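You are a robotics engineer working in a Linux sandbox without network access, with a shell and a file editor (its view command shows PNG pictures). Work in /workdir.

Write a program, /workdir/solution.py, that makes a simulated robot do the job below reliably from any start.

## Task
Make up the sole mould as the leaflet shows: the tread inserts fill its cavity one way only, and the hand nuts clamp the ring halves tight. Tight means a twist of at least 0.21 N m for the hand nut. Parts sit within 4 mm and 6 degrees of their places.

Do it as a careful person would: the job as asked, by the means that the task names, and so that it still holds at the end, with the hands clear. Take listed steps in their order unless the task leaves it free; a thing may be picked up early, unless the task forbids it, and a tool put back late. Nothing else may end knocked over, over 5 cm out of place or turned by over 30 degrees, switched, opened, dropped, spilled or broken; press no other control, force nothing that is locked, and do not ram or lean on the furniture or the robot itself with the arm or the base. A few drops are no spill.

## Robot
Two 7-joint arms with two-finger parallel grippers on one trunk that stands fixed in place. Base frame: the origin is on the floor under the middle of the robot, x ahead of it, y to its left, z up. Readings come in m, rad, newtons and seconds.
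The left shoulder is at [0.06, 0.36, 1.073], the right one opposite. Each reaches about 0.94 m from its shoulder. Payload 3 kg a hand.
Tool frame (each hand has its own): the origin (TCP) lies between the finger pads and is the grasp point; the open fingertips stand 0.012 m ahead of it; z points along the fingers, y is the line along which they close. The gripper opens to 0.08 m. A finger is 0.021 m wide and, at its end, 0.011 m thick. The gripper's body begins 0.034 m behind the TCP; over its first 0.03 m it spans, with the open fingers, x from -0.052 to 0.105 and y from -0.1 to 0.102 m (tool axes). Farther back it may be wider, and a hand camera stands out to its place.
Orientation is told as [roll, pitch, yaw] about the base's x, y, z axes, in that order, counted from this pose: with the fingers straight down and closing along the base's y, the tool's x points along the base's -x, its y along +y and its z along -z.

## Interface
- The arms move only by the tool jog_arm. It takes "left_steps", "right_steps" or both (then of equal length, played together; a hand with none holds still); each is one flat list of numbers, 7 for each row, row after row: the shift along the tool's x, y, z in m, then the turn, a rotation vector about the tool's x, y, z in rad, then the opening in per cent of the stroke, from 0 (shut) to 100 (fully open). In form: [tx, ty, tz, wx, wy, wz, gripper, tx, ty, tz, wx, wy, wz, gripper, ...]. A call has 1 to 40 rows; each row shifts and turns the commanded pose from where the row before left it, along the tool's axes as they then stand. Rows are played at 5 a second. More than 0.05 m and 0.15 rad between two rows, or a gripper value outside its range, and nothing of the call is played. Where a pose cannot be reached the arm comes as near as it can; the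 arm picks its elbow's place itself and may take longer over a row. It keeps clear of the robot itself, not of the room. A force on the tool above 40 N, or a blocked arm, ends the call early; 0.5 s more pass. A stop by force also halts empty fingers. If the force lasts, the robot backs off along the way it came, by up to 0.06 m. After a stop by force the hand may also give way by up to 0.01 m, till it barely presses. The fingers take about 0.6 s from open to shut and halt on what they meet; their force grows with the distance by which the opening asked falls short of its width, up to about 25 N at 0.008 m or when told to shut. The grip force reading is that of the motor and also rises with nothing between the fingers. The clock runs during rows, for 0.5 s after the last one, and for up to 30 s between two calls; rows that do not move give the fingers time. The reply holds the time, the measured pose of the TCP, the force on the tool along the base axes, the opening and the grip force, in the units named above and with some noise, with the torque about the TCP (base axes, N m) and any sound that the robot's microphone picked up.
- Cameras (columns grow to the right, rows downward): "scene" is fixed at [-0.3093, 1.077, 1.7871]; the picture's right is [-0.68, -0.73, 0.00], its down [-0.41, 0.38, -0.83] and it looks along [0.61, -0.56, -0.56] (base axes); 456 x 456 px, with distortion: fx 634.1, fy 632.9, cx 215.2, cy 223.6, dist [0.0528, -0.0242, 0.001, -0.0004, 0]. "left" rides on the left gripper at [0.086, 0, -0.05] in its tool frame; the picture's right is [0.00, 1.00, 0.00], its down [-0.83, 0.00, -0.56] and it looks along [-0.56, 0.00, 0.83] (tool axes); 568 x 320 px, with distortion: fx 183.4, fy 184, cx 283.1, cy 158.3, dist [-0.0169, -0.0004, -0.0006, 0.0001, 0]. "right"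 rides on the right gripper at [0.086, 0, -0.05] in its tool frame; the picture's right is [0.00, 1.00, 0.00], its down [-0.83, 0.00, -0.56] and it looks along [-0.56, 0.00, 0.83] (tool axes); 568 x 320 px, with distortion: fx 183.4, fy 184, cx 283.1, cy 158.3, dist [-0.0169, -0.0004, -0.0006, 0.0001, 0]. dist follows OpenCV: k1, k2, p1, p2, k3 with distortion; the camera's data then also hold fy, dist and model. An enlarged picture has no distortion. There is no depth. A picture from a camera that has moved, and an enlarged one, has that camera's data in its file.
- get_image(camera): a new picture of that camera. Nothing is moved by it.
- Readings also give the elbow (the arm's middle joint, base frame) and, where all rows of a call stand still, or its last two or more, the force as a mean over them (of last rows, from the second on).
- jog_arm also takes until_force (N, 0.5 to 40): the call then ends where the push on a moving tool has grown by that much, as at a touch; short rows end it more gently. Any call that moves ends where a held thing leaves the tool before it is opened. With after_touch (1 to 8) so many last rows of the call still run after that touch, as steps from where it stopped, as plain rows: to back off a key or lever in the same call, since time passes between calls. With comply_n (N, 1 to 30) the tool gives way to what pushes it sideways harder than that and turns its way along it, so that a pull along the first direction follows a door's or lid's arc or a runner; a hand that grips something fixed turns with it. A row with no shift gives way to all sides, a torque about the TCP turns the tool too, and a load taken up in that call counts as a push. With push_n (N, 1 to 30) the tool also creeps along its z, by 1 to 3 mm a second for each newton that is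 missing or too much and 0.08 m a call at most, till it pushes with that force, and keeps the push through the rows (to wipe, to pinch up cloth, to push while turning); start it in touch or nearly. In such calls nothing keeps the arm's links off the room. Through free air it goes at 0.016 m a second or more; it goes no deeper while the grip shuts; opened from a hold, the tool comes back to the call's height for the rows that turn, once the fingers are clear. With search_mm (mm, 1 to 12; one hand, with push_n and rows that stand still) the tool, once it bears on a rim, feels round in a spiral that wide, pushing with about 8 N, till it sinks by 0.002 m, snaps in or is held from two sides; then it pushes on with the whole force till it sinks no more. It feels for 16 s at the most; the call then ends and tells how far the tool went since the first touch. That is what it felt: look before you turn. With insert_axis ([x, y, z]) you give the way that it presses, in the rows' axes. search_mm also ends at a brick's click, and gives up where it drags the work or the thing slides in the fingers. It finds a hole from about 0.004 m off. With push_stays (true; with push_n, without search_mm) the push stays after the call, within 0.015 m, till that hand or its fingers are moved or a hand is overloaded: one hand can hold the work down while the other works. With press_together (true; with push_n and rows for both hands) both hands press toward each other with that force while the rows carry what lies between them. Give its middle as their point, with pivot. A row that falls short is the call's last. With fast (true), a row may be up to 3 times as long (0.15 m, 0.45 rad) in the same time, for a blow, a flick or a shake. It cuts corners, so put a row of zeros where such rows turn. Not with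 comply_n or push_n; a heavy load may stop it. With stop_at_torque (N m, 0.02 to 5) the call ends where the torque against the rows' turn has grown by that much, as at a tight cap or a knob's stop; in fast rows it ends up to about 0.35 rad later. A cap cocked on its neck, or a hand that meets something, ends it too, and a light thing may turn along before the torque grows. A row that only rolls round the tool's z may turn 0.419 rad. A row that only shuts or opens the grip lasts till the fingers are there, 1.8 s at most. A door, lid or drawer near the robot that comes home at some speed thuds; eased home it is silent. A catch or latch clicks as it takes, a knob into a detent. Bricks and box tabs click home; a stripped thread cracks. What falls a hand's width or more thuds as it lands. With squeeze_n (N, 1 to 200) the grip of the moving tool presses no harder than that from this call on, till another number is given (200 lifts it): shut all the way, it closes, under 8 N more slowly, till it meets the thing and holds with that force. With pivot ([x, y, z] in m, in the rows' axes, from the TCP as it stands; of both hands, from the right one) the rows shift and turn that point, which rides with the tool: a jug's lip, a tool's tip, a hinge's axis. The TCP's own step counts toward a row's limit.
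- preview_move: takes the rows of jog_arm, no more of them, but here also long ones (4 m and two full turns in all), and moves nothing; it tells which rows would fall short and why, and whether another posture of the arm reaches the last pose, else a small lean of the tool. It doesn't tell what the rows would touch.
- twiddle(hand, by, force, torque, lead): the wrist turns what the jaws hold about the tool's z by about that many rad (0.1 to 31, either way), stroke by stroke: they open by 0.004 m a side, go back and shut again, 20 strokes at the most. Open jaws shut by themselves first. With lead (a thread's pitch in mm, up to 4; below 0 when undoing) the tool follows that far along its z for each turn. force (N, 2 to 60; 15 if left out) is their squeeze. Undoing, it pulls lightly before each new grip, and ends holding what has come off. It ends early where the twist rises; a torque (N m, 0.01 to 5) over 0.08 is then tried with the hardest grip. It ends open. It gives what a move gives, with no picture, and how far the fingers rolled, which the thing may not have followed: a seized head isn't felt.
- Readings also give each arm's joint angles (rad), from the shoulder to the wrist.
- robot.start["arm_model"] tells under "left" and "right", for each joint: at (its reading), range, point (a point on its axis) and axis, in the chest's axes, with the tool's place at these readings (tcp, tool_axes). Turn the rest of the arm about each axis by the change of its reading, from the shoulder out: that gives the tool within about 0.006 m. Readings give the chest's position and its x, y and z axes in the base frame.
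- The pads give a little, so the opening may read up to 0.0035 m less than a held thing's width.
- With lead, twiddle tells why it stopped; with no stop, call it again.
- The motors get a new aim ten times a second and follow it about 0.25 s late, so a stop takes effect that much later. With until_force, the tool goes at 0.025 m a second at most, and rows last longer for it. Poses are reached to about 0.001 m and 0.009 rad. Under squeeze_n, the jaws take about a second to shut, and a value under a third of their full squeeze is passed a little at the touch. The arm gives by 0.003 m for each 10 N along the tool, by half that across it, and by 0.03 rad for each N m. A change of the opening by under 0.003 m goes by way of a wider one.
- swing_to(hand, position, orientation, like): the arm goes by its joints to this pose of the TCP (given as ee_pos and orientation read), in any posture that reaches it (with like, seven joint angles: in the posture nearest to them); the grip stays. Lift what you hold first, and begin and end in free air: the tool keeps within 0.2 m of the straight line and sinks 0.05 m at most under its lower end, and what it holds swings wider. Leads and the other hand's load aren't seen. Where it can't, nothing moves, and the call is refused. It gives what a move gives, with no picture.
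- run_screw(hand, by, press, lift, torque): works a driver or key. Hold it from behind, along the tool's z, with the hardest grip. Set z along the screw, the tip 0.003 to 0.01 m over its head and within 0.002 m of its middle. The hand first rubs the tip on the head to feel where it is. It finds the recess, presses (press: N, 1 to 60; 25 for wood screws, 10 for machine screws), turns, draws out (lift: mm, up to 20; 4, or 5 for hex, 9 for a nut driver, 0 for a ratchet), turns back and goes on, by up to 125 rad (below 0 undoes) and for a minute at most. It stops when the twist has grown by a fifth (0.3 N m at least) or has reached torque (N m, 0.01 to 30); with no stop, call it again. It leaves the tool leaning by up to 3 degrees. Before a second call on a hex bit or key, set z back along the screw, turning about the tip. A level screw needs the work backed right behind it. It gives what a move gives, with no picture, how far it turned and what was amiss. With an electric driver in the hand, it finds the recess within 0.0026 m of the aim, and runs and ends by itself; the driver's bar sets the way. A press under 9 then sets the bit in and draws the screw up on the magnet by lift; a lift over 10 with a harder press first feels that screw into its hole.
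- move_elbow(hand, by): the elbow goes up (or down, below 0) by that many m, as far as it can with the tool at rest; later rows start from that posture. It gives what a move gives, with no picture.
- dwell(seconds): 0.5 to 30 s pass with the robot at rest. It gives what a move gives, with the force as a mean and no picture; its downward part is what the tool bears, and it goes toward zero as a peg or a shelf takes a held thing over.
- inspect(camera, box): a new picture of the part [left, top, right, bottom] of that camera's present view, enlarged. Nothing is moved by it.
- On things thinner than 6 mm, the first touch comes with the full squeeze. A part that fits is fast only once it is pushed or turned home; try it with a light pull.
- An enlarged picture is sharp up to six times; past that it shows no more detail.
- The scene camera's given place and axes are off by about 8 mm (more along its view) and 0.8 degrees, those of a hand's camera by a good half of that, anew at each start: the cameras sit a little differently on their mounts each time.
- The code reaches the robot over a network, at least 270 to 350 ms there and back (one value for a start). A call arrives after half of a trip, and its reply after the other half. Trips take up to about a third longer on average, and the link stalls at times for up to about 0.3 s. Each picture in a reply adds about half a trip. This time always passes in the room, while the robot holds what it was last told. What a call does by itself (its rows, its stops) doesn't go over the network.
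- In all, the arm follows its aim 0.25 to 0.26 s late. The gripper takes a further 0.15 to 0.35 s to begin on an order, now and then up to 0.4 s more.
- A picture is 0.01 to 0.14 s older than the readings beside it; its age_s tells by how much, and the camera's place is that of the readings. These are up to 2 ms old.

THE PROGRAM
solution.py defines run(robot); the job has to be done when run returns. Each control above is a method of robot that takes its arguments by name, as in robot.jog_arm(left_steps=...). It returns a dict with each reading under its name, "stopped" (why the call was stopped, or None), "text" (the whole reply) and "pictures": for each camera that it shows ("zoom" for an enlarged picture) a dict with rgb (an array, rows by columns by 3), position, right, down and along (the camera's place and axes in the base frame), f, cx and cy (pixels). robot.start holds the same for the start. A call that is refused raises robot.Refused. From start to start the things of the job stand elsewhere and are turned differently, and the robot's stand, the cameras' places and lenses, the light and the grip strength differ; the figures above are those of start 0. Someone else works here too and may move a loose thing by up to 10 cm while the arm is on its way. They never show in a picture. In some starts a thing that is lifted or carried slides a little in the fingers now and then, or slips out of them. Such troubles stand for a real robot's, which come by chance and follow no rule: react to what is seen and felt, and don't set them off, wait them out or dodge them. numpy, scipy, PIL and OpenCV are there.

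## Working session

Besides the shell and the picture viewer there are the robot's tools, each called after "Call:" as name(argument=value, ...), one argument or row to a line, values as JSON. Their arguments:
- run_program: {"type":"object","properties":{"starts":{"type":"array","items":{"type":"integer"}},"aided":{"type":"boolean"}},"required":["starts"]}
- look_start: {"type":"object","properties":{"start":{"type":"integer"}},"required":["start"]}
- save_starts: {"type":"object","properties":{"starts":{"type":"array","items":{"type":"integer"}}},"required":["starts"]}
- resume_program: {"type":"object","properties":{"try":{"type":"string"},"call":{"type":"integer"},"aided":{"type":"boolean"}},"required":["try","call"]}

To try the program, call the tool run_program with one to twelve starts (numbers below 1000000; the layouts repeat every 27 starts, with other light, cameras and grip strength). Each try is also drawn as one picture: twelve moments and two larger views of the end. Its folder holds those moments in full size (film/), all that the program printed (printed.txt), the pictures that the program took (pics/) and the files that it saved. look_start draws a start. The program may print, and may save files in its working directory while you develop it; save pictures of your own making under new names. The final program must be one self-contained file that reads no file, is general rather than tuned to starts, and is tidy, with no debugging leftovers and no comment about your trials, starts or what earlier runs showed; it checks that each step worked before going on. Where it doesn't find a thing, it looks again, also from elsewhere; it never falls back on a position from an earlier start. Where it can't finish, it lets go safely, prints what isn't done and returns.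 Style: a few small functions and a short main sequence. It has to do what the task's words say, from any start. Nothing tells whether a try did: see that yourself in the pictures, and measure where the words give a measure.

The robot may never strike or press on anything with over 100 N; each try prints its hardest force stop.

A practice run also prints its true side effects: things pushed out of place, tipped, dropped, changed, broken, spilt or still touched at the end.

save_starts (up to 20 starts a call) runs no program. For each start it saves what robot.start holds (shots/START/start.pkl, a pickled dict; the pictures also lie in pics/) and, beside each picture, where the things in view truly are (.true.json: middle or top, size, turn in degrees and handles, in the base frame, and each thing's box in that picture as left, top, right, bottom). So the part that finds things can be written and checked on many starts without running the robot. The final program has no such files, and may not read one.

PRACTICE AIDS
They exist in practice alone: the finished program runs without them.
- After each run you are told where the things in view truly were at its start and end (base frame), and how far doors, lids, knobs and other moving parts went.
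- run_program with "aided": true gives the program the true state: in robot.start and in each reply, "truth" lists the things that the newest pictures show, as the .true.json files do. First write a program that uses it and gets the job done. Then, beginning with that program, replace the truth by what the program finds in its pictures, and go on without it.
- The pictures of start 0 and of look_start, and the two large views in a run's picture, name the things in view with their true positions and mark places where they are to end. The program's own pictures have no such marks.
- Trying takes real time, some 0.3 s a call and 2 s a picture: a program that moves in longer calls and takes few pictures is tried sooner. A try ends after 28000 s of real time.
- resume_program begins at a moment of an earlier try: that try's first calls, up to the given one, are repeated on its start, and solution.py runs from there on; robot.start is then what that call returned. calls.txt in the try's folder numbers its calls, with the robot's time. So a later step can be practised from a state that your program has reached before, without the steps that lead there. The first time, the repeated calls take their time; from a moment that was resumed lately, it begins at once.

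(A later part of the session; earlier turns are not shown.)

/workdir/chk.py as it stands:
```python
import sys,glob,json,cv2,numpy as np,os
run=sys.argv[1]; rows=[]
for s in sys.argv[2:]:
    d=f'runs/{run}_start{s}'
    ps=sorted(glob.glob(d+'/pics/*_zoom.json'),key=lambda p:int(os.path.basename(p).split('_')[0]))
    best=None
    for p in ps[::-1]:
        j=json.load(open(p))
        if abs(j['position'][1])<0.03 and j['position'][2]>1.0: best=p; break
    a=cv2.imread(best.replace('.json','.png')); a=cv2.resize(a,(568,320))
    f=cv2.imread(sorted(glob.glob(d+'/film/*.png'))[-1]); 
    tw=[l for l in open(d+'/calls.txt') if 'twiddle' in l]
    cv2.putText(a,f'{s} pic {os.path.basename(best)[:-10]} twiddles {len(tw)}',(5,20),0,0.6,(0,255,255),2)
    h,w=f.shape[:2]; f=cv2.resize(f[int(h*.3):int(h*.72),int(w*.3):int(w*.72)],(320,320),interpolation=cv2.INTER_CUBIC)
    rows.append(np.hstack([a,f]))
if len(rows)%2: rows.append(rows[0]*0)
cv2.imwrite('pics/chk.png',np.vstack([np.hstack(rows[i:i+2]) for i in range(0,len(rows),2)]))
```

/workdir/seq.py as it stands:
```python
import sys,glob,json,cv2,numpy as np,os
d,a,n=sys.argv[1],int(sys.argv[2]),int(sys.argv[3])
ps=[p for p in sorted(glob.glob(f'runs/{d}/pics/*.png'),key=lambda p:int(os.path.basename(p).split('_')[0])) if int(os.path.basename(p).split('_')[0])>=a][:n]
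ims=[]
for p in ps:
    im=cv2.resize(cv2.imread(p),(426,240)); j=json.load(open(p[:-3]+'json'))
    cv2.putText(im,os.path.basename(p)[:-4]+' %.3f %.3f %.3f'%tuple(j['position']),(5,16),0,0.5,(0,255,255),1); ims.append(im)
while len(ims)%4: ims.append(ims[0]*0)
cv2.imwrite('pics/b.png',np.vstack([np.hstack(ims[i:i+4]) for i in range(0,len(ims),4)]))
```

Call:
run_program(
  starts=[67,68,69,70,71,72,73,74,75,76,77,78],
)

```text
start 67: the program ran to its end; ended at 2476 s after 1146 calls; force stops 0; side effects: none; picture: runs/049_start67/film.png
truly, at the start (base frame, m): heel tip insert middle [0.723, 0.326, 0.75], turned 70.0 degrees; heel insert middle [0.798, 0.173, 0.75], turned -67.0 degrees; waist insert middle [0.641, 0.422, 0.75], turned -60.0 degrees; size plug middle [0.645, -0.315, 0.767], turned -90.0 degrees; ball insert middle [0.934, 0.395, 0.75], turned -11.0 degrees; ball insert middle [0.648, 0.246, 0.75], turned -8.0 degrees; tread insert middle [0.728, 0.423, 0.75], turned -94.0 degrees; tread insert middle [0.901, 0.294, 0.75], turned 144.0 degrees; toe insert middle [0.642, 0.334, 0.75], turned -102.0 degrees; toe insert middle [0.742, 0.253, 0.75], turned -106.0 degrees; guide pillar middle [0.698, -0.249, 0.763], turned -90.0 degrees; guide pillar middle [0.698, -0.293, 0.763], turned -90.0 degrees; guide pillar middle [0.698, -0.337, 0.763], turned -90.0 degrees; guide pillar middle [0.698, -0.381, 0.763], turned -90.0 degrees; ring half middle [0.906, 0.061, 0.755], turned -87.0 degrees; ring half middle [0.829, -0.328, 0.755], turned -85.0 degrees
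truly, at the end (base frame, m): heel tip insert middle [0.69, 0.1, 0.77], turned -90.0 degrees; heel insert middle [0.689, 0.064, 0.77], turned -90.0 degrees; waist insert middle [0.689, 0.018, 0.77], turned -90.0 degrees; size plug middle [0.688, 0.028, 0.771], turned -91.0 degrees; ball insert middle [0.673, -0.027, 0.77], turned -90.0 degrees; ball insert middle [0.712, -0.026, 0.77], turned -90.0 degrees; tread insert middle [0.676, -0.063, 0.77], turned -89.0 degrees; tread insert middle [0.714, -0.063, 0.77], turned -90.0 degrees; toe insert middle [0.681, -0.1, 0.77], turned -89.0 degrees; toe insert middle [0.715, -0.102, 0.77], turned -90.0 degrees; guide pillar middle [0.751, 0.125, 0.773], turned -92.0 degrees; guide pillar middle [0.63, 0.125, 0.773], turned -90.0 degrees; guide pillar middle [0.749, -0.125, 0.773], turned -94.0 degrees; guide pillar middle [0.63, -0.125, 0.773], turned -92.0 degrees; ring half middle [0.657, 0.001, 0.785], turned -90.0 degrees; ring half middle [0.728, 0.0, 0.785], turned -90.0 degrees

start 68: the program ran to its end; ended at 2574 s after 1120 calls; force stops 0; side effects: none; picture: runs/049_start68/film.png
truly, at the start (base frame, m): heel tip insert middle [0.723, 0.326, 0.75], turned 70.0 degrees; heel insert middle [0.846, 0.24, 0.75], turned -93.0 degrees; waist insert middle [0.637, 0.454, 0.75], turned -55.0 degrees; size plug middle [0.652, -0.323, 0.767], turned -88.0 degrees; ball insert middle [0.829, 0.4, 0.75], turned 18.0 degrees; ball insert middle [0.629, 0.214, 0.75], turned -22.0 degrees; tread insert middle [0.737, 0.403, 0.75], turned -85.0 degrees; tread insert middle [0.836, 0.319, 0.75], turned 127.0 degrees; toe insert middle [0.604, 0.343, 0.75], turned -134.0 degrees; toe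 insert middle [0.749, 0.251, 0.75], turned -75.0 degrees; guide pillar middle [0.698, -0.249, 0.763], turned -90.0 degrees; guide pillar middle [0.698, -0.293, 0.763], turned -90.0 degrees; guide pillar middle [0.698, -0.337, 0.763], turned -90.0 degrees; guide pillar middle [0.698, -0.381, 0.763], turned -90.0 degrees; ring half middle [0.837, 0.046, 0.755], turned -89.0 degrees; ring half middle [0.864, -0.27, 0.755], turned -101.0 degrees
truly, at the end (base frame, m): heel tip insert middle [0.691, 0.1, 0.77], turned -91.0 degrees; heel insert middle [0.69, 0.064, 0.77], turned -91.0 degrees; waist insert middle [0.69, 0.017, 0.77], turned -90.0 degrees; size plug middle [0.688, 0.028, 0.771], turned -91.0 degrees; ball insert middle [0.671, -0.026, 0.77], turned -90.0 degrees; ball insert middle [0.711, -0.026, 0.77], turned -89.0 degrees; tread insert middle [0.674, -0.062, 0.77], turned -90.0 degrees; tread insert middle [0.713, -0.062, 0.77], turned -89.0 degrees; toe insert middle [0.681, -0.1, 0.77], turned -90.0 degrees; toe insert middle [0.714, -0.101, 0.77], turned -90.0 degrees; guide pillar middle [0.75, 0.125, 0.773], turned -89.0 degrees; guide pillar middle [0.63, 0.125, 0.773], turned -90.0 degrees; guide pillar middle [0.75, -0.125, 0.773], turned -92.0 degrees; guide pillar middle [0.63, -0.125, 0.773], turned -87.0 degrees; ring half middle [0.658, 0.0, 0.785], turned -90.0 degrees; ring half middle [0.728, 0.0, 0.785], turned -90.0 degrees
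heel tip insert: it slipped out of the fingers

start 69: the program ran to its end; ended at 3038 s after 1403 calls; force stops 0; side effects: none; picture: runs/049_start69/film.png
truly, at the start (base frame, m): heel tip insert middle [0.722, 0.302, 0.75], turned 74.0 degrees; heel insert middle [0.805, 0.253, 0.75], turned -90.0 degrees; waist insert middle [0.633, 0.426, 0.75], turned -54.0 degrees; size plug middle [0.645, -0.315, 0.767], turned -90.0 degrees; ball insert middle [0.847, 0.443, 0.75], turned -18.0 degrees; ball insert middle [0.626, 0.227, 0.75], turned 13.0 degrees; tread insert middle [0.726, 0.429, 0.75], turned -102.0 degrees; tread insert middle [0.813, 0.332, 0.75], turned 175.0 degrees; toe insert middle [0.605, 0.334, 0.75], turned -128.0 degrees; toe insert middle [0.721, 0.227, 0.75], turned -103.0 degrees; guide pillar middle [0.698, -0.249, 0.763], turned -90.0 degrees; guide pillar middle [0.698, -0.293, 0.763], turned -90.0 degrees; guide pillar middle [0.698, -0.337, 0.763], turned -90.0 degrees; guide pillar middle [0.698, -0.381, 0.763], turned -90.0 degrees; ring half middle [0.914, 0.151, 0.755], turned -96.0 degrees; ring half middle [0.902, -0.289, 0.755], turned -93.0 degrees
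truly, at the end (base frame, m): heel tip insert middle [0.691, 0.099, 0.77], turned -90.0 degrees; heel insert middle [0.689, 0.063, 0.77], turned -90.0 degrees; waist insert middle [0.691, 0.018, 0.77], turned -90.0 degrees; size plug middle [0.689, 0.029, 0.771], turned -92.0 degrees; ball insert middle [0.671, -0.025, 0.77], turned -90.0 degrees; ball insert middle [0.711, -0.026, 0.77], turned -90.0 degrees; tread insert middle [0.675, -0.061, 0.77], turned -90.0 degrees; tread insert middle [0.714, -0.062, 0.77], turned -90.0 degrees; toe insert middle [0.682, -0.1, 0.77], turned -90.0 degrees; toe insert middle [0.715, -0.102, 0.77], turned -90.0 degrees; guide pillar middle [0.75, 0.125, 0.773], turned -90.0 degrees; guide pillar middle [0.63, 0.125, 0.773], turned -90.0 degrees; guide pillar middle [0.75, -0.125, 0.773], turned -86.0 degrees; guide pillar middle [0.63, -0.125, 0.773], turned -79.0 degrees; ring half middle [0.657, -0.001, 0.785], turned -90.0 degrees; ring half middle [0.728, 0.001, 0.785], turned -90.0 degrees
far toe insert: it slipped out of the fingers
far tread insert: it slipped out of the fingers
guide pillar: it did not go in
guide pillar: it did not go in
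guide pillar: the fingers did not close on it

start 70: the program ran to its end; ended at 2465 s after 1165 calls; force stops 0; side effects: none; picture: runs/049_start70/film.png
truly, at the start (base frame, m): heel tip insert middle [0.717, 0.31, 0.75], turned 76.0 degrees; heel insert middle [0.801, 0.222, 0.75], turned -74.0 degrees; waist insert middle [0.649, 0.413, 0.75], turned -70.0 degrees; size plug middle [0.652, -0.326, 0.767], turned -83.0 degrees; ball insert middle [0.817, 0.411, 0.75], turned -7.0 degrees; ball insert middle [0.63, 0.228, 0.75], turned -49.0 degrees; tread insert middle [0.735, 0.4, 0.75], turned -90.0 degrees; tread insert middle [0.836, 0.337, 0.75], turned 168.0 degrees; toe insert middle [0.637, 0.325, 0.75], turned -123.0 degrees; toe insert middle [0.694, 0.242, 0.75], turned -104.0 degrees; guide pillar middle [0.698, -0.249, 0.763], turned -90.0 degrees; guide pillar middle [0.698, -0.293, 0.763], turned -90.0 degrees; guide pillar middle [0.698, -0.337, 0.763], turned -90.0 degrees; guide pillar middle [0.698, -0.381, 0.763], turned -90.0 degrees; ring half middle [0.913, 0.149, 0.755], turned -85.0 degrees; ring half middle [0.814, -0.21, 0.755], turned -94.0 degrees
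truly, at the end (base frame, m): heel tip insert middle [0.691, 0.1, 0.77], turned -90.0 degrees; heel insert middle [0.689, 0.064, 0.77], turned -90.0 degrees; waist insert middle [0.689, 0.019, 0.77], turned -90.0 degrees; size plug middle [0.688, 0.029, 0.771], turned -89.0 degrees; ball insert middle [0.672, -0.024, 0.77], turned -90.0 degrees; ball insert middle [0.712, -0.027, 0.77], turned -91.0 degrees; tread insert middle [0.675, -0.064, 0.77], turned -90.0 degrees; tread insert middle [0.714, -0.064, 0.77], turned -91.0 degrees; toe insert middle [0.681, -0.1, 0.77], turned -89.0 degrees; toe insert middle [0.714, -0.103, 0.77], turned -91.0 degrees; guide pillar middle [0.75, 0.125, 0.773], turned -91.0 degrees; guide pillar middle [0.63, 0.125, 0.773], turned -89.0 degrees; guide pillar middle [0.75, -0.125, 0.773], turned -89.0 degrees; guide pillar middle [0.63, -0.125, 0.773], turned -88.0 degrees; ring half middle [0.658, 0.001, 0.785], turned -90.0 degrees; ring half middle [0.728, 0.0, 0.785], turned -90.0 degrees
heel insert: the fingers did not close on it

start 71: the program ran to its end; ended at 2445 s after 1148 calls; force stops 0; side effects: none; picture: runs/049_start71/film.png
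truly, at the start (base frame, m): heel tip insert middle [0.723, 0.326, 0.75], turned 70.0 degrees; heel insert middle [0.81, 0.258, 0.75], turned -77.0 degrees; waist insert middle [0.648, 0.416, 0.75], turned -34.0 degrees; size plug middle [0.645, -0.315, 0.767], turned -90.0 degrees; ball insert middle [0.85, 0.359, 0.75], turned 10.0 degrees; ball insert middle [0.635, 0.244, 0.75], turned -26.0 degrees; tread insert middle [0.734, 0.453, 0.75], turned -108.0 degrees; tread insert middle [0.938, 0.285, 0.75], turned 134.0 degrees; toe insert middle [0.642, 0.326, 0.75], turned -131.0 degrees; toe insert middle [0.699, 0.256, 0.75], turned -97.0 degrees; guide pillar middle [0.698, -0.249, 0.763], turned -90.0 degrees; guide pillar middle [0.698, -0.293, 0.763], turned -90.0 degrees; guide pillar middle [0.698, -0.337, 0.763], turned -90.0 degrees; guide pillar middle [0.698, -0.381, 0.763], turned -90.0 degrees; ring half middle [0.9, 0.057, 0.755], turned -98.0 degrees; ring half middle [0.869, -0.311, 0.755], turned -118.0 degrees
truly, at the end (base frame, m): heel tip insert middle [0.69, 0.1, 0.77], turned -91.0 degrees; heel insert middle [0.689, 0.064, 0.77], turned -91.0 degrees; waist insert middle [0.689, 0.018, 0.77], turned -90.0 degrees; size plug middle [0.688, 0.029, 0.771], turned -88.0 degrees; ball insert middle [0.673, -0.027, 0.77], turned -90.0 degrees; ball insert middle [0.712, -0.026, 0.77], turned -91.0 degrees; tread insert middle [0.676, -0.062, 0.77], turned -90.0 degrees; tread insert middle [0.714, -0.063, 0.77], turned -90.0 degrees; toe insert middle [0.682, -0.1, 0.77], turned -90.0 degrees; toe insert middle [0.715, -0.102, 0.77], turned -89.0 degrees; guide pillar middle [0.75, 0.125, 0.773], turned -89.0 degrees; guide pillar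 middle [0.629, 0.125, 0.773], turned -91.0 degrees; guide pillar middle [0.75, -0.125, 0.773], turned -88.0 degrees; ring half middle [0.657, 0.0, 0.785], turned -90.0 degrees; ring half middle [0.729, 0.001, 0.785], turned -90.0 degrees; hand nut middle [0.746, 0.045, 0.792], turned -126.0 degrees

start 72: the program ran to its end; ended at 2381 s after 1135 calls; force stops 0; side effects: none; picture: runs/049_start72/film.png
truly, at the start (base frame, m): heel tip insert middle [0.723, 0.326, 0.75], turned 70.0 degrees; heel insert middle [0.86, 0.246, 0.75], turned -49.0 degrees; waist insert middle [0.651, 0.424, 0.75], turned -47.0 degrees; size plug middle [0.648, -0.314, 0.767], turned -109.0 degrees; ball insert middle [0.915, 0.378, 0.75], turned 5.0 degrees; ball insert middle [0.656, 0.248, 0.75], turned -8.0 degrees; tread insert middle [0.741, 0.444, 0.75], turned -94.0 degrees; tread insert middle [0.82, 0.334, 0.75], turned 154.0 degrees; toe insert middle [0.634, 0.332, 0.75], turned -144.0 degrees; toe insert middle [0.784, 0.239, 0.75], turned -107.0 degrees; guide pillar middle [0.698, -0.249, 0.763], turned -90.0 degrees; guide pillar middle [0.698, -0.293, 0.763], turned -90.0 degrees; guide pillar middle [0.698, -0.337, 0.763], turned -90.0 degrees; guide pillar middle [0.698, -0.381, 0.763], turned -90.0 degrees; ring half middle [0.867, 0.033, 0.755], turned -92.0 degrees; ring half middle [0.801, -0.292, 0.755], turned -97.0 degrees
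truly, at the end (base frame, m): heel tip insert middle [0.69, 0.1, 0.77], turned -90.0 degrees; heel insert middle [0.689, 0.061, 0.77], turned -90.0 degrees; waist insert middle [0.69, 0.016, 0.77], turned -90.0 degrees; size plug middle [0.688, 0.026, 0.771], turned -89.0 degrees; ball insert middle [0.671, -0.027, 0.77], turned -89.0 degrees; ball insert middle [0.71, -0.027, 0.77], turned -90.0 degrees; tread insert middle [0.675, -0.063, 0.77], turned -90.0 degrees; tread insert middle [0.714, -0.064, 0.77], turned -90.0 degrees; toe insert middle [0.681, -0.1, 0.77], turned -90.0 degrees; toe insert middle [0.713, -0.102, 0.77], turned -90.0 degrees; guide pillar middle [0.75, 0.125, 0.773], turned -92.0 degrees; guide pillar middle [0.63, 0.125, 0.773], turned -90.0 degrees; guide pillar middle [0.75, -0.125, 0.773], turned -90.0 degrees; guide pillar middle [0.63, -0.125, 0.773], turned -89.0 degrees; ring half middle [0.658, 0.0, 0.785], turned -90.0 degrees; ring half middle [0.729, 0.0, 0.785], turned -90.0 degrees
heel tip insert: it slipped out of the fingers

start 73: the program ran to its end; ended at 2887 s after 1246 calls; force stops 1, the hardest at 40 N; side effects: none; picture: runs/049_start73/film.png
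truly, at the start (base frame, m): heel tip insert middle [0.719, 0.332, 0.75], turned 101.0 degrees; heel insert middle [0.797, 0.249, 0.75], turned -76.0 degrees; waist insert middle [0.638, 0.451, 0.75], turned -92.0 degrees; size plug middle [0.655, -0.317, 0.767], turned -86.0 degrees; ball insert middle [0.821, 0.405, 0.75], turned 18.0 degrees; ball insert middle [0.615, 0.194, 0.75], turned -13.0 degrees; tread insert middle [0.726, 0.443, 0.75], turned -86.0 degrees; tread insert middle [0.858, 0.325, 0.75], turned 148.0 degrees; toe insert middle [0.632, 0.349, 0.75], turned -137.0 degrees; toe insert middle [0.685, 0.248, 0.75], turned -127.0 degrees; guide pillar middle [0.698, -0.249, 0.763], turned -90.0 degrees; guide pillar middle [0.698, -0.293, 0.763], turned -90.0 degrees; guide pillar middle [0.698, -0.337, 0.763], turned -90.0 degrees; guide pillar middle [0.698, -0.381, 0.763], turned -90.0 degrees; ring half middle [0.847, 0.049, 0.755], turned -103.0 degrees; ring half middle [0.848, -0.303, 0.755], turned -106.0 degrees
truly, at the end (base frame, m): heel tip insert middle [0.691, 0.1, 0.77], turned -90.0 degrees; heel insert middle [0.689, 0.064, 0.77], turned -90.0 degrees; waist insert middle [0.689, 0.018, 0.77], turned -90.0 degrees; size plug middle [0.688, 0.028, 0.771], turned -89.0 degrees; ball insert middle [0.672, -0.026, 0.77], turned -90.0 degrees; ball insert middle [0.712, -0.026, 0.77], turned -90.0 degrees; tread insert middle [0.676, -0.064, 0.77], turned -89.0 degrees; tread insert middle [0.714, -0.063, 0.77], turned -90.0 degrees; toe insert middle [0.682, -0.1, 0.77], turned -89.0 degrees; toe insert middle [0.715, -0.102, 0.77], turned -90.0 degrees; guide pillar middle [0.75, 0.125, 0.773], turned -78.0 degrees; guide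 pillar middle [0.63, 0.125, 0.773], turned -92.0 degrees; guide pillar middle [0.75, -0.125, 0.773], turned -79.0 degrees; ring half middle [0.658, 0.0, 0.785], turned -90.0 degrees; ring half middle [0.729, 0.001, 0.785], turned -90.0 degrees; hand nut middle [0.634, 0.045, 0.792], turned -99.0 degrees
near tread insert: it slipped out of the fingers
near ball insert: it did not go in

start 74: the program ran to its end; ended at 2287 s after 1048 calls; force stops 0; side effects: none; picture: runs/049_start74/film.png
truly, at the start (base frame, m): heel tip insert middle [0.725, 0.33, 0.75], turned 75.0 degrees; heel insert middle [0.826, 0.252, 0.75], turned -86.0 degrees; waist insert middle [0.645, 0.439, 0.75], turned -72.0 degrees; size plug middle [0.662, -0.32, 0.767], turned -83.0 degrees; ball insert middle [0.813, 0.454, 0.75], turned -7.0 degrees; ball insert middle [0.609, 0.19, 0.75], turned -21.0 degrees; tread insert middle [0.736, 0.42, 0.75], turned -76.0 degrees; tread insert middle [0.847, 0.34, 0.75], turned 174.0 degrees; toe insert middle [0.631, 0.331, 0.75], turned -95.0 degrees; toe insert middle [0.733, 0.253, 0.75], turned -89.0 degrees; guide pillar middle [0.698, -0.249, 0.763], turned -90.0 degrees; guide pillar middle [0.698, -0.293, 0.763], turned -90.0 degrees; guide pillar middle [0.698, -0.337, 0.763], turned -90.0 degrees; guide pillar middle [0.698, -0.381, 0.763], turned -90.0 degrees; ring half middle [0.828, 0.06, 0.755], turned -89.0 degrees; ring half middle [0.774, -0.323, 0.755], turned -83.0 degrees
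truly, at the end (base frame, m): heel tip insert middle [0.69, 0.1, 0.77], turned -90.0 degrees; heel insert middle [0.689, 0.064, 0.77], turned -90.0 degrees; waist insert middle [0.69, 0.019, 0.77], turned -90.0 degrees; size plug middle [0.688, 0.03, 0.771], turned -90.0 degrees; ball insert middle [0.672, -0.024, 0.77], turned -90.0 degrees; ball insert middle [0.712, -0.027, 0.77], turned -90.0 degrees; tread insert middle [0.675, -0.062, 0.77], turned -89.0 degrees; tread insert middle [0.714, -0.063, 0.77], turned -90.0 degrees; toe insert middle [0.681, -0.1, 0.77], turned -89.0 degrees; toe insert middle [0.714, -0.101, 0.77], turned -90.0 degrees; guide pillar middle [0.75, 0.125, 0.773], turned -91.0 degrees; guide pillar middle [0.63, 0.125, 0.773], turned -90.0 degrees; guide pillar middle [0.75, -0.125, 0.773], turned -92.0 degrees; ring half middle [0.658, 0.001, 0.785], turned -90.0 degrees; ring half middle [0.728, -0.001, 0.785], turned -90.0 degrees; hand nut middle [0.746, 0.045, 0.792], turned -90.0 degrees

start 75: the program ran to its end; ended at 1947 s after 1041 calls; force stops 0; side effects: md plug on the floor; picture: runs/049_start75/film.png
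truly, at the start (base frame, m): heel tip insert middle [0.721, 0.316, 0.75], turned 74.0 degrees; heel insert middle [0.815, 0.253, 0.75], turned -68.0 degrees; waist insert middle [0.635, 0.438, 0.75], turned -81.0 degrees; size plug middle [0.647, -0.328, 0.767], turned -82.0 degrees; ball insert middle [0.798, 0.361, 0.75], turned 19.0 degrees; ball insert middle [0.632, 0.224, 0.75], turned -6.0 degrees; tread insert middle [0.728, 0.434, 0.75], turned -60.0 degrees; tread insert middle [0.878, 0.323, 0.75], turned -179.0 degrees; toe insert middle [0.629, 0.304, 0.75], turned -124.0 degrees; toe insert middle [0.728, 0.227, 0.75], turned -85.0 degrees; guide pillar middle [0.698, -0.249, 0.763], turned -90.0 degrees; guide pillar middle [0.698, -0.293, 0.763], turned -90.0 degrees; guide pillar middle [0.698, -0.337, 0.763], turned -90.0 degrees; guide pillar middle [0.698, -0.381, 0.763], turned -90.0 degrees; ring half middle [0.865, 0.04, 0.755], turned -95.0 degrees; ring half middle [0.896, -0.282, 0.755], turned -94.0 degrees
truly, at the end (base frame, m): heel tip insert middle [0.69, 0.1, 0.77], turned -90.0 degrees; heel insert middle [0.691, 0.063, 0.77], turned -90.0 degrees; waist insert middle [0.69, 0.019, 0.77], turned -90.0 degrees; ball insert middle [0.671, -0.026, 0.77], turned -90.0 degrees; ball insert middle [0.711, -0.028, 0.77], turned -90.0 degrees; tread insert middle [0.676, -0.064, 0.77], turned -89.0 degrees; tread insert middle [0.714, -0.064, 0.77], turned -89.0 degrees; toe insert middle [0.681, -0.1, 0.77], turned -89.0 degrees; toe insert middle [0.715, -0.102, 0.77], turned -90.0 degrees; guide pillar middle [0.698, -0.249, 0.763], turned -90.0 degrees; guide pillar middle [0.698, -0.293, 0.763], turned -90.0 degrees; guide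 pillar middle [0.698, -0.337, 0.763], turned -90.0 degrees; guide pillar middle [0.698, -0.381, 0.763], turned -90.0 degrees; ring half middle [0.865, 0.04, 0.755], turned -95.0 degrees; ring half middle [0.896, -0.282, 0.755], turned -94.0 degrees; hand nut middle [0.655, -0.27, 0.766], turned -100.0 degrees
heel insert: it slipped out of the fingers
heel insert: it slipped out of the fingers
near ball insert: it is no longer where it was seen
size plug: it slipped out of the fingers
Stopped: the size plug was not found. Not done: size plug, guide pillar, guide pillar, guide pillar, guide pillar, blue ring half, red ring half, hand nut, hand nut

start 76: the program ran to its end; ended at 2767 s after 1228 calls; force stops 0; side effects: none; picture: runs/049_start76/film.png
truly, at the start (base frame, m): heel tip insert middle [0.719, 0.349, 0.75], turned 68.0 degrees; heel insert middle [0.829, 0.242, 0.75], turned -72.0 degrees; waist insert middle [0.622, 0.427, 0.75], turned -64.0 degrees; size plug middle [0.645, -0.309, 0.767], turned -82.0 degrees; ball insert middle [0.816, 0.432, 0.75], turned -28.0 degrees; ball insert middle [0.628, 0.226, 0.75], turned -7.0 degrees; tread insert middle [0.727, 0.428, 0.75], turned -98.0 degrees; tread insert middle [0.833, 0.331, 0.75], turned 163.0 degrees; toe insert middle [0.626, 0.323, 0.75], turned -160.0 degrees; toe insert middle [0.752, 0.204, 0.75], turned -107.0 degrees; guide pillar middle [0.698, -0.249, 0.763], turned -90.0 degrees; guide pillar middle [0.698, -0.293, 0.763], turned -90.0 degrees; guide pillar middle [0.698, -0.337, 0.763], turned -90.0 degrees; guide pillar middle [0.698, -0.381, 0.763], turned -90.0 degrees; ring half middle [0.836, 0.038, 0.755], turned -89.0 degrees; ring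 half middle [0.832, -0.301, 0.755], turned -70.0 degrees
truly, at the end (base frame, m): heel tip insert middle [0.691, 0.099, 0.77], turned -91.0 degrees; heel insert middle [0.69, 0.062, 0.77], turned -90.0 degrees; waist insert middle [0.691, 0.017, 0.77], turned -90.0 degrees; size plug middle [0.69, 0.028, 0.771], turned -89.0 degrees; ball insert middle [0.671, -0.027, 0.77], turned -90.0 degrees; ball insert middle [0.71, -0.026, 0.77], turned -90.0 degrees; tread insert middle [0.675, -0.063, 0.77], turned -91.0 degrees; tread insert middle [0.714, -0.064, 0.77], turned -90.0 degrees; toe insert middle [0.682, -0.1, 0.77], turned -89.0 degrees; toe insert middle [0.715, -0.102, 0.77], turned -90.0 degrees; guide pillar middle [0.751, 0.125, 0.773], turned -92.0 degrees; guide pillar middle [0.63, 0.124, 0.773], turned -92.0 degrees; guide pillar middle [0.75, -0.125, 0.773], turned -93.0 degrees; ring half middle [0.658, -0.001, 0.785], turned -90.0 degrees; ring half middle [0.729, 0.0, 0.785], turned -90.0 degrees; hand nut middle [0.746, 0.045, 0.792], turned -103.0 degrees
near tread insert: it is no longer where it was seen

start 77: the program ran to its end; ended at 2368 s after 1080 calls; force stops 0; side effects: none; picture: runs/049_start77/film.png
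truly, at the start (base frame, m): heel tip insert middle [0.723, 0.326, 0.75], turned 70.0 degrees; heel insert middle [0.796, 0.247, 0.75], turned -68.0 degrees; waist insert middle [0.639, 0.429, 0.75], turned -45.0 degrees; size plug middle [0.66, -0.313, 0.767], turned -88.0 degrees; ball insert middle [0.816, 0.345, 0.75], turned -20.0 degrees; ball insert middle [0.626, 0.239, 0.75], turned -19.0 degrees; tread insert middle [0.73, 0.436, 0.75], turned -101.0 degrees; tread insert middle [0.893, 0.325, 0.75], turned 144.0 degrees; toe insert middle [0.619, 0.325, 0.75], turned -159.0 degrees; toe insert middle [0.716, 0.24, 0.75], turned -104.0 degrees; guide pillar middle [0.698, -0.249, 0.763], turned -90.0 degrees; guide pillar middle [0.698, -0.293, 0.763], turned -90.0 degrees; guide pillar middle [0.698, -0.337, 0.763], turned -90.0 degrees; guide pillar middle [0.698, -0.381, 0.763], turned -90.0 degrees; ring half middle [0.918, 0.117, 0.755], turned -96.0 degrees; ring half middle [0.822, -0.275, 0.755], turned -107.0 degrees
truly, at the end (base frame, m): heel tip insert middle [0.689, 0.099, 0.77], turned -91.0 degrees; heel insert middle [0.689, 0.063, 0.77], turned -91.0 degrees; waist insert middle [0.69, 0.019, 0.77], turned -91.0 degrees; size plug middle [0.69, 0.03, 0.771], turned -90.0 degrees; ball insert middle [0.671, -0.028, 0.77], turned -90.0 degrees; ball insert middle [0.711, -0.026, 0.77], turned -90.0 degrees; tread insert middle [0.675, -0.064, 0.77], turned -89.0 degrees; tread insert middle [0.714, -0.063, 0.77], turned -90.0 degrees; toe insert middle [0.681, -0.1, 0.77], turned -89.0 degrees; toe insert middle [0.714, -0.102, 0.77], turned -90.0 degrees; guide pillar middle [0.75, 0.125, 0.773], turned -90.0 degrees; guide pillar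 middle [0.63, 0.125, 0.773], turned -90.0 degrees; guide pillar middle [0.75, -0.125, 0.773], turned -90.0 degrees; guide pillar middle [0.63, -0.125, 0.773], turned -89.0 degrees; ring half middle [0.657, -0.001, 0.785], turned -90.0 degrees; ring half middle [0.729, 0.0, 0.785], turned -90.0 degrees

start 78: the program ran to its end; ended at 2775 s after 1263 calls; force stops 1, the hardest at 40 N; side effects: none; picture: runs/049_start78/film.png
truly, at the start (base frame, m): heel tip insert middle [0.723, 0.326, 0.75], turned 70.0 degrees; heel insert middle [0.875, 0.247, 0.75], turned -105.0 degrees; waist insert middle [0.635, 0.425, 0.75], turned -63.0 degrees; size plug middle [0.669, -0.307, 0.767], turned -93.0 degrees; ball insert middle [0.886, 0.427, 0.75], turned 4.0 degrees; ball insert middle [0.623, 0.214, 0.75], turned -18.0 degrees; tread insert middle [0.724, 0.433, 0.75], turned -84.0 degrees; tread insert middle [0.851, 0.33, 0.75], turned 169.0 degrees; toe insert middle [0.746, 0.211, 0.75], turned -115.0 degrees; toe insert middle [0.68, 0.259, 0.75], turned -88.0 degrees; guide pillar middle [0.698, -0.249, 0.763], turned -90.0 degrees; guide pillar middle [0.698, -0.293, 0.763], turned -90.0 degrees; guide pillar middle [0.698, -0.337, 0.763], turned -90.0 degrees; guide pillar middle [0.698, -0.381, 0.763], turned -90.0 degrees; ring half middle [0.904, 0.049, 0.755], turned -106.0 degrees; ring half middle [0.88, -0.303, 0.755], turned -93.0 degrees
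truly, at the end (base frame, m): heel tip insert middle [0.691, 0.099, 0.77], turned -91.0 degrees; heel insert middle [0.689, 0.063, 0.77], turned -90.0 degrees; waist insert middle [0.69, 0.019, 0.77], turned -90.0 degrees; size plug middle [0.689, 0.03, 0.771], turned -92.0 degrees; ball insert middle [0.672, -0.026, 0.77], turned -89.0 degrees; ball insert middle [0.712, -0.027, 0.77], turned -90.0 degrees; tread insert middle [0.675, -0.062, 0.77], turned -89.0 degrees; tread insert middle [0.714, -0.064, 0.77], turned -89.0 degrees; toe insert middle [0.681, -0.1, 0.77], turned -90.0 degrees; toe insert middle [0.715, -0.102, 0.77], turned -90.0 degrees; guide pillar middle [0.751, 0.125, 0.773], turned -87.0 degrees; guide pillar middle [0.63, 0.125, 0.773], turned -97.0 degrees; guide pillar middle [0.75, -0.125, 0.773], turned -90.0 degrees; ring half middle [0.658, -0.001, 0.785], turned -90.0 degrees; ring half middle [0.729, 0.0, 0.785], turned -90.0 degrees; hand nut middle [0.634, 0.045, 0.792], turned -115.0 degrees
heel tip insert: it slipped out of the fingers
near ball insert: it slipped out of the fingers
size plug: it is no longer where it was seen
size plug: stopped in row 1 (right hand): the force on the tool passed its limit at 40 N (the readings are from after the stop); the commanded pose is now the measured one
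red ring half: it slipped out of the fingers
```

```bash
cd /workdir && python3 chk.py 049 67 68 69 70 71 72 && cp pics/chk.png pics/chk1.png && python3 chk.py 049 73 74 75 76 77 78 && cp pics/chk.png pics/chk2.png; for s in 73 78 75; do echo == $s; cat runs/049_start$s/printed.txt; grep -n -i -E "stop|force|left" runs/049_start$s/calls.txt | head -5; done; ls runs/049_start75 runs/049_start75/film; ls runs/049_start75/pics/*.png | sed 's#.*/##' | sort -n | tr '\n' ' ' | tail -c 1500
```

```text
== 73
near tread insert: it slipped out of the fingers
near ball insert: it did not go in
== 78
heel tip insert: it slipped out of the fingers
near ball insert: it slipped out of the fingers
size plug: it is no longer where it was seen
size plug: stopped in row 1 (right hand): the force on the tool passed its limit at 40 N (the readings are from after the stop); the commanded pose is now the measured one
red ring half: it slipped out of the fingers
== 75
heel insert: it slipped out of the fingers
heel insert: it slipped out of the fingers
near ball insert: it is no longer where it was seen
size plug: it slipped out of the fingers
Stopped: the size plug was not found. Not done: size plug, guide pillar, guide pillar, guide pillar, guide pillar, blue ring half, red ring half, hand nut, hand nut
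runs/049_start75:
calls.txt
film
film.png
pics
printed.txt
solution.py

runs/049_start75/film:
00_0s.png
01_49s.png
02_88s.png
03_158s.png
04_256s.png
05_482s.png
06_660s.png
07_917s.png
08_1131s.png
09_1395s.png
10_1630s.png
11_1947s.png
768_zoom.png 771_zoom.png 775_right.png 778_right.png 781_right.png 784_right.png 787_zoom.png 790_zoom.png 793_zoom.png 796_zoom.png 799_zoom.png 802_zoom.png 805_zoom.png 808_right.png 811_right.png 814_right.png 818_right.png 821_zoom.png 824_zoom.png 827_zoom.png 830_zoom.png 833_zoom.png 836_zoom.png 839_zoom.png 842_right.png 845_right.png 848_right.png 851_right.png 854_zoom.png 857_zoom.png 860_zoom.png 863_zoom.png 867_zoom.png 870_zoom.png 873_zoom.png 876_right.png 879_right.png 882_right.png 885_right.png 888_zoom.png 891_zoom.png 894_zoom.png 897_zoom.png 900_zoom.png 903_zoom.png 906_zoom.png 909_right.png 912_right.png 916_right.png 919_right.png 922_zoom.png 925_zoom.png 928_zoom.png 931_zoom.png 934_zoom.png 937_zoom.png 940_zoom.png 943_right.png 946_right.png 949_right.png 952_right.png 955_zoom.png 958_zoom.png 961_zoom.png 964_zoom.png 967_zoom.png 971_zoom.png 974_zoom.png 977_zoom.png 980_zoom.png 983_zoom.png 986_zoom.png 989_zoom.png 992_zoom.png 995_right.png 998_right.png 1001_right.png 1004_right.png 1007_zoom.png 1010_zoom.png 1013_zoom.png 1016_zoom.png 1019_zoom.png 1022_zoom.png 1026_zoom.png 1029_zoom.png 1032_zoom.png 1035_zoom.png 1038_zoom.png 1041_zoom.png 1044_zoom.png 1047_right.png 1050_right.png 1053_right.png 1056_right.png 1059_zoom.png 1062_zoom.png 1065_zoom.png 1068_zoom.png 1071_zoom.png 1074_zoom.png 1077_zoom.png 1081_right.png 1084_right.png 1087_right.png 1090_right.png 1093_zoom.png 1096_zoom.png 1099_zoom.png 1102_zoom.png 
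```

View /workdir/pics/chk1.png

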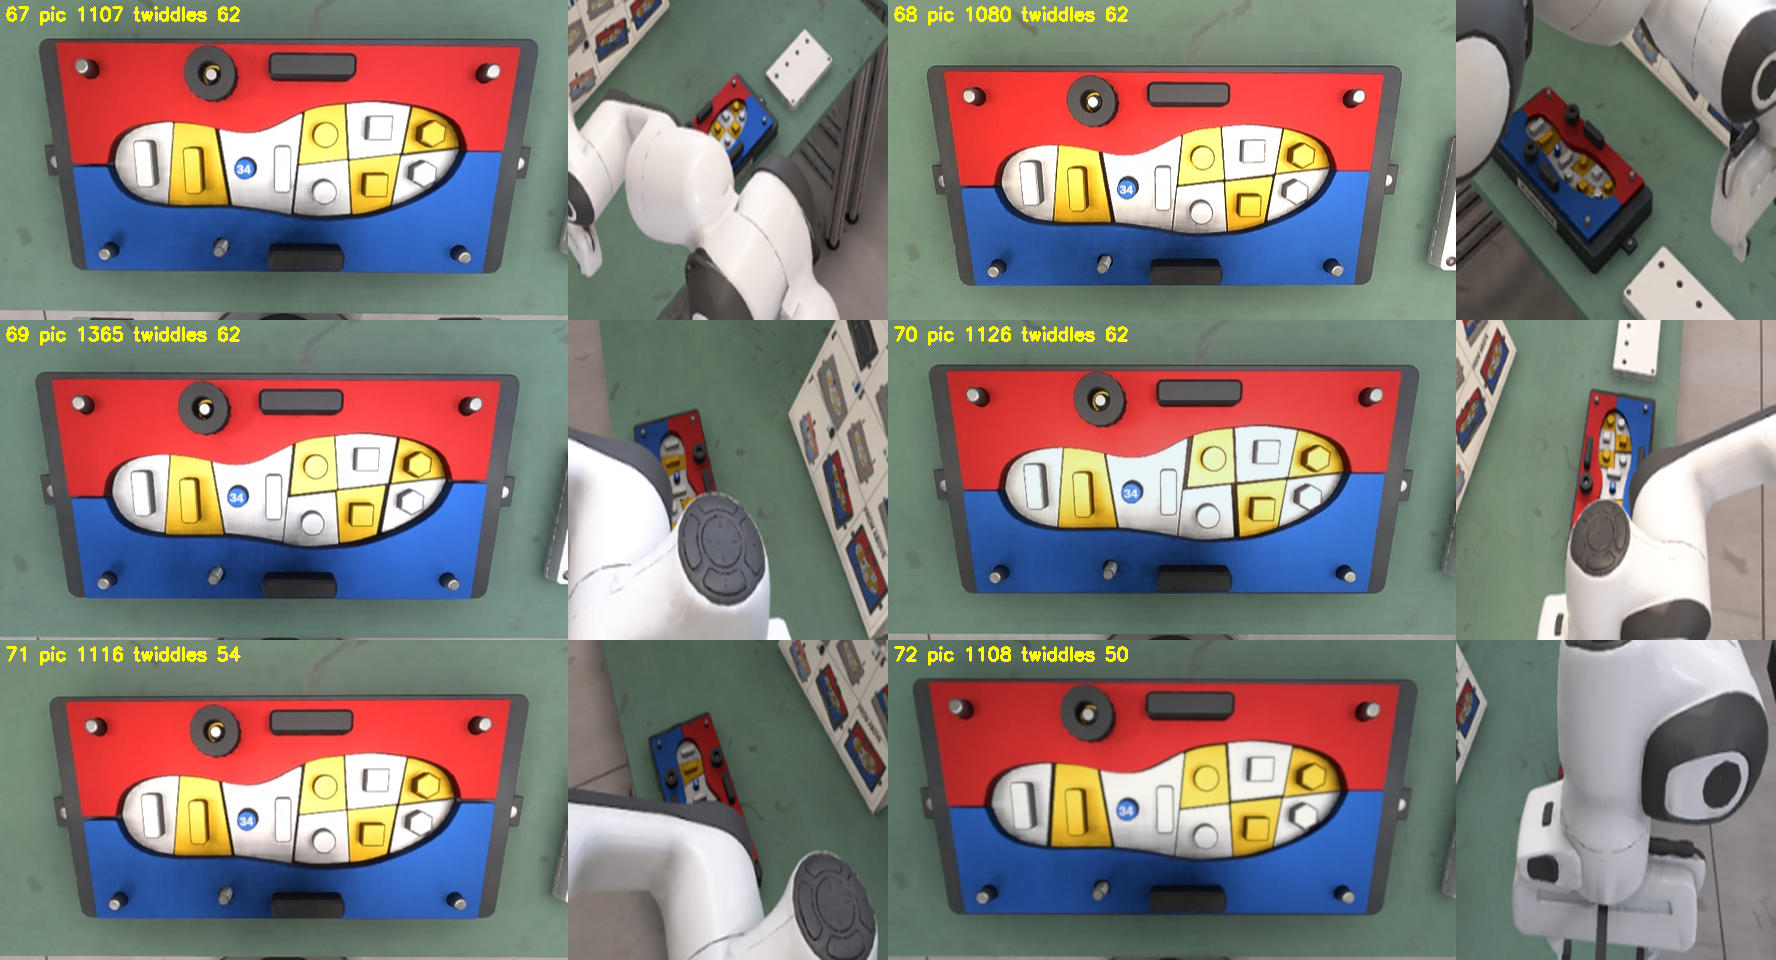

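View /workdir/pics/chk2.png

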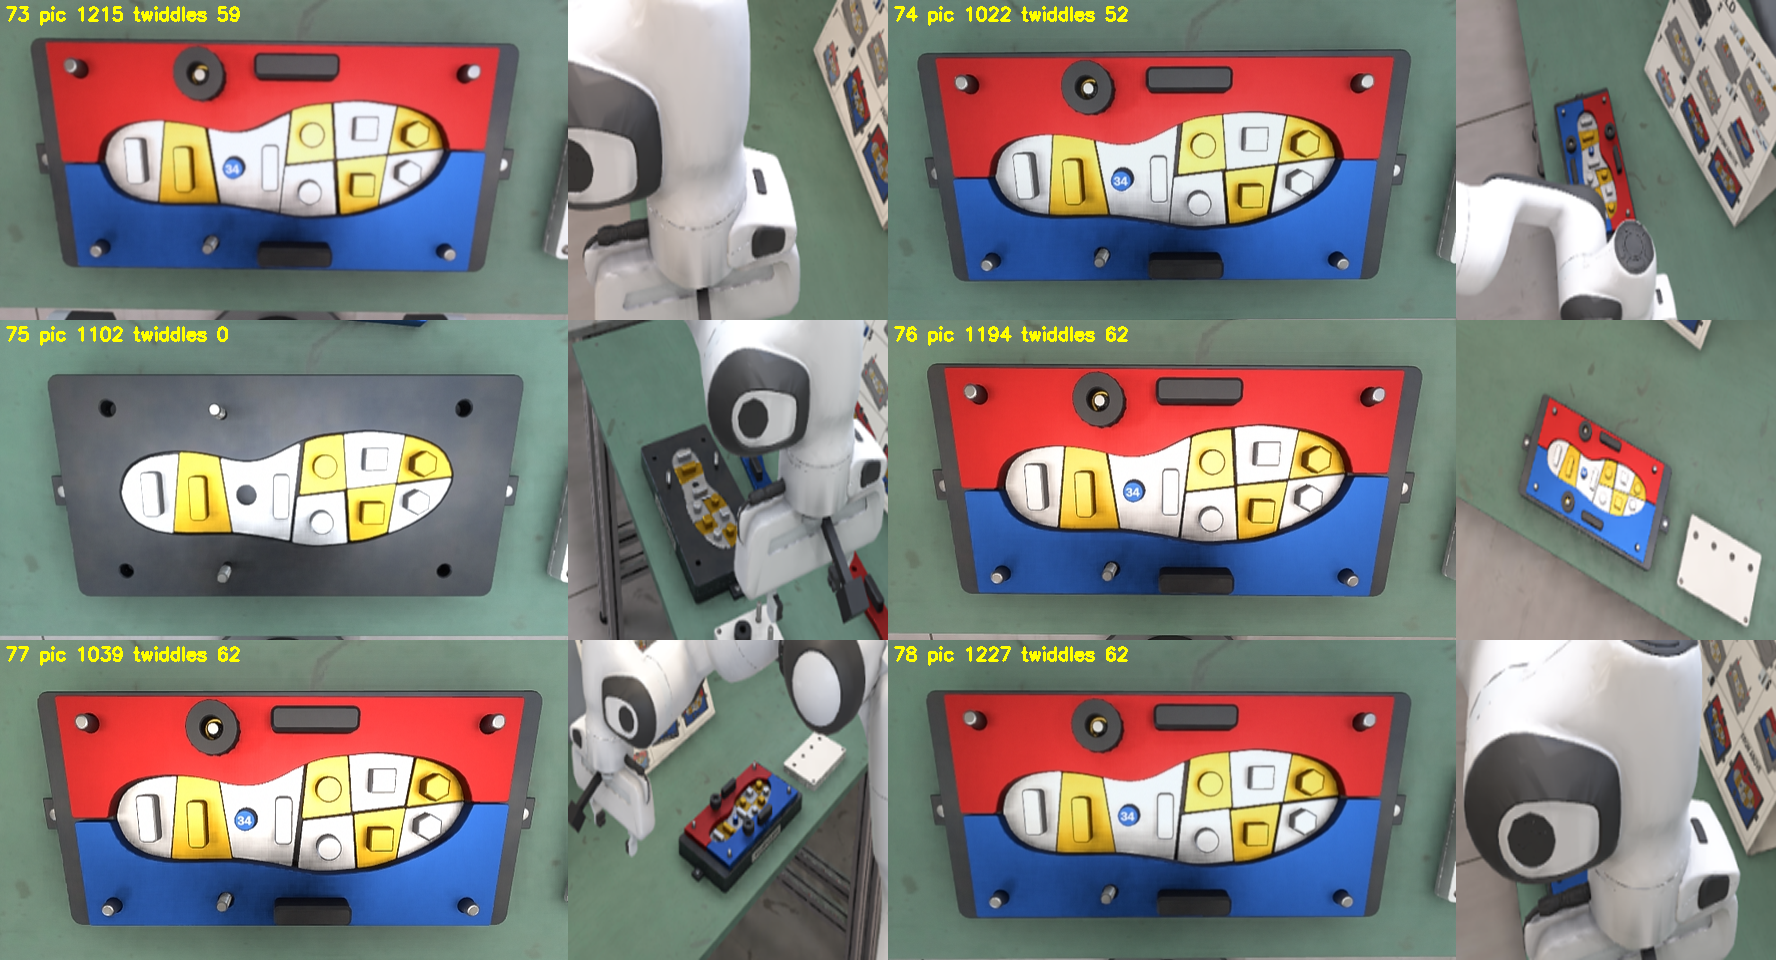

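```bash
cd /workdir && awk '$1>=680 && $1<=750' runs/049_start75/calls.txt | awk '{printf "%s:%s:%s  ",$1,$2,substr($4,1,3)}'; echo; ls runs/049_start75/pics/*.png | sed 's#.*/##' | sort -n | awk -F_ '$1>640 && $1<790' | tr '\n' ' '; echo; ls runs/049_start78/pics/*.png | sed 's#.*/##' | sort -n | awk -F_ '$1>660 && $1<900' | tr '\n' ' '; head -3 runs/049_start73/calls.txt; awk 'NF!=4' runs/049_start73/calls.txt | head
```

```text
680:1342.3:jog  681:1342.7:ins  682:1351.0:jog  683:1352.2:jog  684:1352.6:get  685:1354.9:jog  686:1356.0:jog  687:1356.4:get  688:1359.9:jog  689:1361.0:jog  690:1361.4:get  691:1364.0:jog  692:1365.1:jog  693:1365.5:get  694:1368.3:jog  695:1369.5:jog  696:1369.9:ins  697:1371.4:jog  698:1372.6:jog  699:1373.0:ins  700:1376.8:jog  701:1377.9:jog  702:1378.3:ins  703:1381.6:jog  704:1382.7:jog  705:1383.0:ins  706:1386.7:jog  707:1387.8:jog  708:1388.2:ins  709:1390.0:jog  710:1391.1:jog  711:1391.5:ins  712:1393.2:jog  713:1394.2:jog  714:1394.7:ins  715:1402.2:jog  716:1403.3:jog  717:1403.7:get  718:1406.0:jog  719:1407.1:jog  720:1407.5:get  721:1411.0:jog  722:1412.0:jog  723:1412.4:get  724:1414.9:jog  725:1416.0:jog  726:1416.4:get  727:1419.2:jog  728:1420.4:jog  729:1420.8:ins  730:1422.6:jog  731:1423.7:jog  732:1424.2:ins  733:1428.0:jog  734:1429.1:jog  735:1429.5:ins  736:1432.8:jog  737:1433.9:jog  738:1434.3:ins  739:1438.1:jog  740:1439.2:jog  741:1439.5:ins  742:1441.5:jog  743:1442.6:jog  744:1443.0:ins  745:1444.7:jog  746:1445.8:jog  747:1446.2:ins  748:1456.7:jog  749:1457.8:jog  750:1458.2:get  
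641_zoom.png 644_zoom.png 648_zoom.png 651_zoom.png 657_zoom.png 660_zoom.png 663_zoom.png 666_right.png 669_right.png 672_zoom.png 675_zoom.png 686_zoom.png 689_zoom.png 692_zoom.png 695_zoom.png 698_zoom.png 701_zoom.png 704_zoom.png 707_right.png 710_right.png 713_right.png 716_right.png 719_zoom.png 722_zoom.png 726_zoom.png 729_zoom.png 732_zoom.png 735_zoom.png 738_zoom.png 741_right.png 744_right.png 747_right.png 750_right.png 753_zoom.png 756_zoom.png 759_zoom.png 762_zoom.png 765_zoom.png 768_zoom.png 771_zoom.png 775_right.png 778_right.png 781_right.png 784_right.png 787_zoom.png 
663_zoom.png 666_zoom.png 669_zoom.png 672_zoom.png 675_zoom.png 678_zoom.png 681_zoom.png 685_zoom.png 688_zoom.png 691_zoom.png 694_zoom.png 700_zoom.png 703_zoom.png 706_zoom.png 709_right.png 712_right.png 715_zoom.png 718_zoom.png 724_zoom.png 727_zoom.png 730_zoom.png 733_zoom.png 736_zoom.png 739_zoom.png 742_zoom.png 745_zoom.png 748_zoom.png 772_zoom.png 775_zoom.png 778_zoom.png 784_zoom.png 787_zoom.png 790_zoom.png 793_zoom.png 796_zoom.png 799_zoom.png 802_zoom.png 805_zoom.png 808_zoom.png 811_zoom.png 814_zoom.png 818_zoom.png 821_zoom.png 824_zoom.png 827_zoom.png 830_zoom.png 836_zoom.png 839_zoom.png 842_right.png 845_zoom.png 873_zoom.png 876_zoom.png 879_zoom.png 882_right.png 885_zoom.png 888_zoom.png 1 1.0 s jog_arm
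2 4.4 s jog_arm
3 5.5 s jog_arm
```

```bash
cd /workdir && python3 seq.py 049_start75 660 12 && cp pics/b.png pics/b75.png; awk '$1>=645 && $1<=682' runs/049_start75/calls.txt | awk '{printf "%s:%s:%s  ",$1,$2,substr($4,1,3)}'; echo;  python3 seq.py 049_start78 706 20 && cp pics/b.png pics/b78.png; awk '$1>=715 && $1<=760' runs/049_start78/calls.txt | awk '{printf "%s:%s:%s  ",$1,$2,substr($4,1,3)}'
```

```text
645:1283.5:ins  646:1285.1:jog  647:1286.3:jog  648:1286.7:ins  649:1297.3:jog  650:1298.4:jog  651:1298.8:get  652:1301.8:jog  653:1303.6:jog  654:1304.1:get  655:1307.6:jog  656:1308.7:jog  657:1309.1:get  658:1311.7:jog  659:1312.9:jog  660:1313.3:get  661:1316.0:jog  662:1317.1:jog  663:1317.5:ins  664:1319.2:jog  665:1320.3:jog  666:1320.7:ins  667:1324.4:jog  668:1325.5:jog  669:1325.9:ins  670:1329.4:jog  671:1330.5:jog  672:1330.9:ins  673:1334.7:jog  674:1335.7:jog  675:1336.1:ins  676:1338.0:jog  677:1339.2:jog  678:1339.5:ins  679:1341.2:jog  680:1342.3:jog  681:1342.7:ins  682:1351.0:jog  
715:1265.6:jog  716:1266.6:jog  717:1266.9:ins  718:1268.2:jog  719:1269.3:jog  720:1269.5:ins  721:1271.3:jog  722:1276.3:jog  723:1277.4:jog  724:1281.2:jog  725:1282.2:jog  726:1282.5:ins  727:1284.3:jog  728:1285.3:jog  729:1285.7:ins  730:1288.5:jog  731:1289.5:jog  732:1289.8:ins  733:1291.7:jog  734:1292.7:jog  735:1293.0:ins  736:1296.0:jog  737:1297.0:jog  738:1297.2:ins  739:1299.0:jog  740:1300.0:jog  741:1300.4:ins  742:1303.4:jog  743:1304.4:jog  744:1304.7:ins  745:1306.7:jog  746:1307.7:jog  747:1308.0:ins  748:1310.8:jog  749:1311.8:jog  750:1312.1:ins  751:1314.2:jog  752:1315.2:jog  753:1315.5:ins  754:1318.7:jog  755:1319.7:jog  756:1320.0:ins  757:1321.8:jog  758:1322.8:jog  759:1323.1:ins  760:1326.7:jog  
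```

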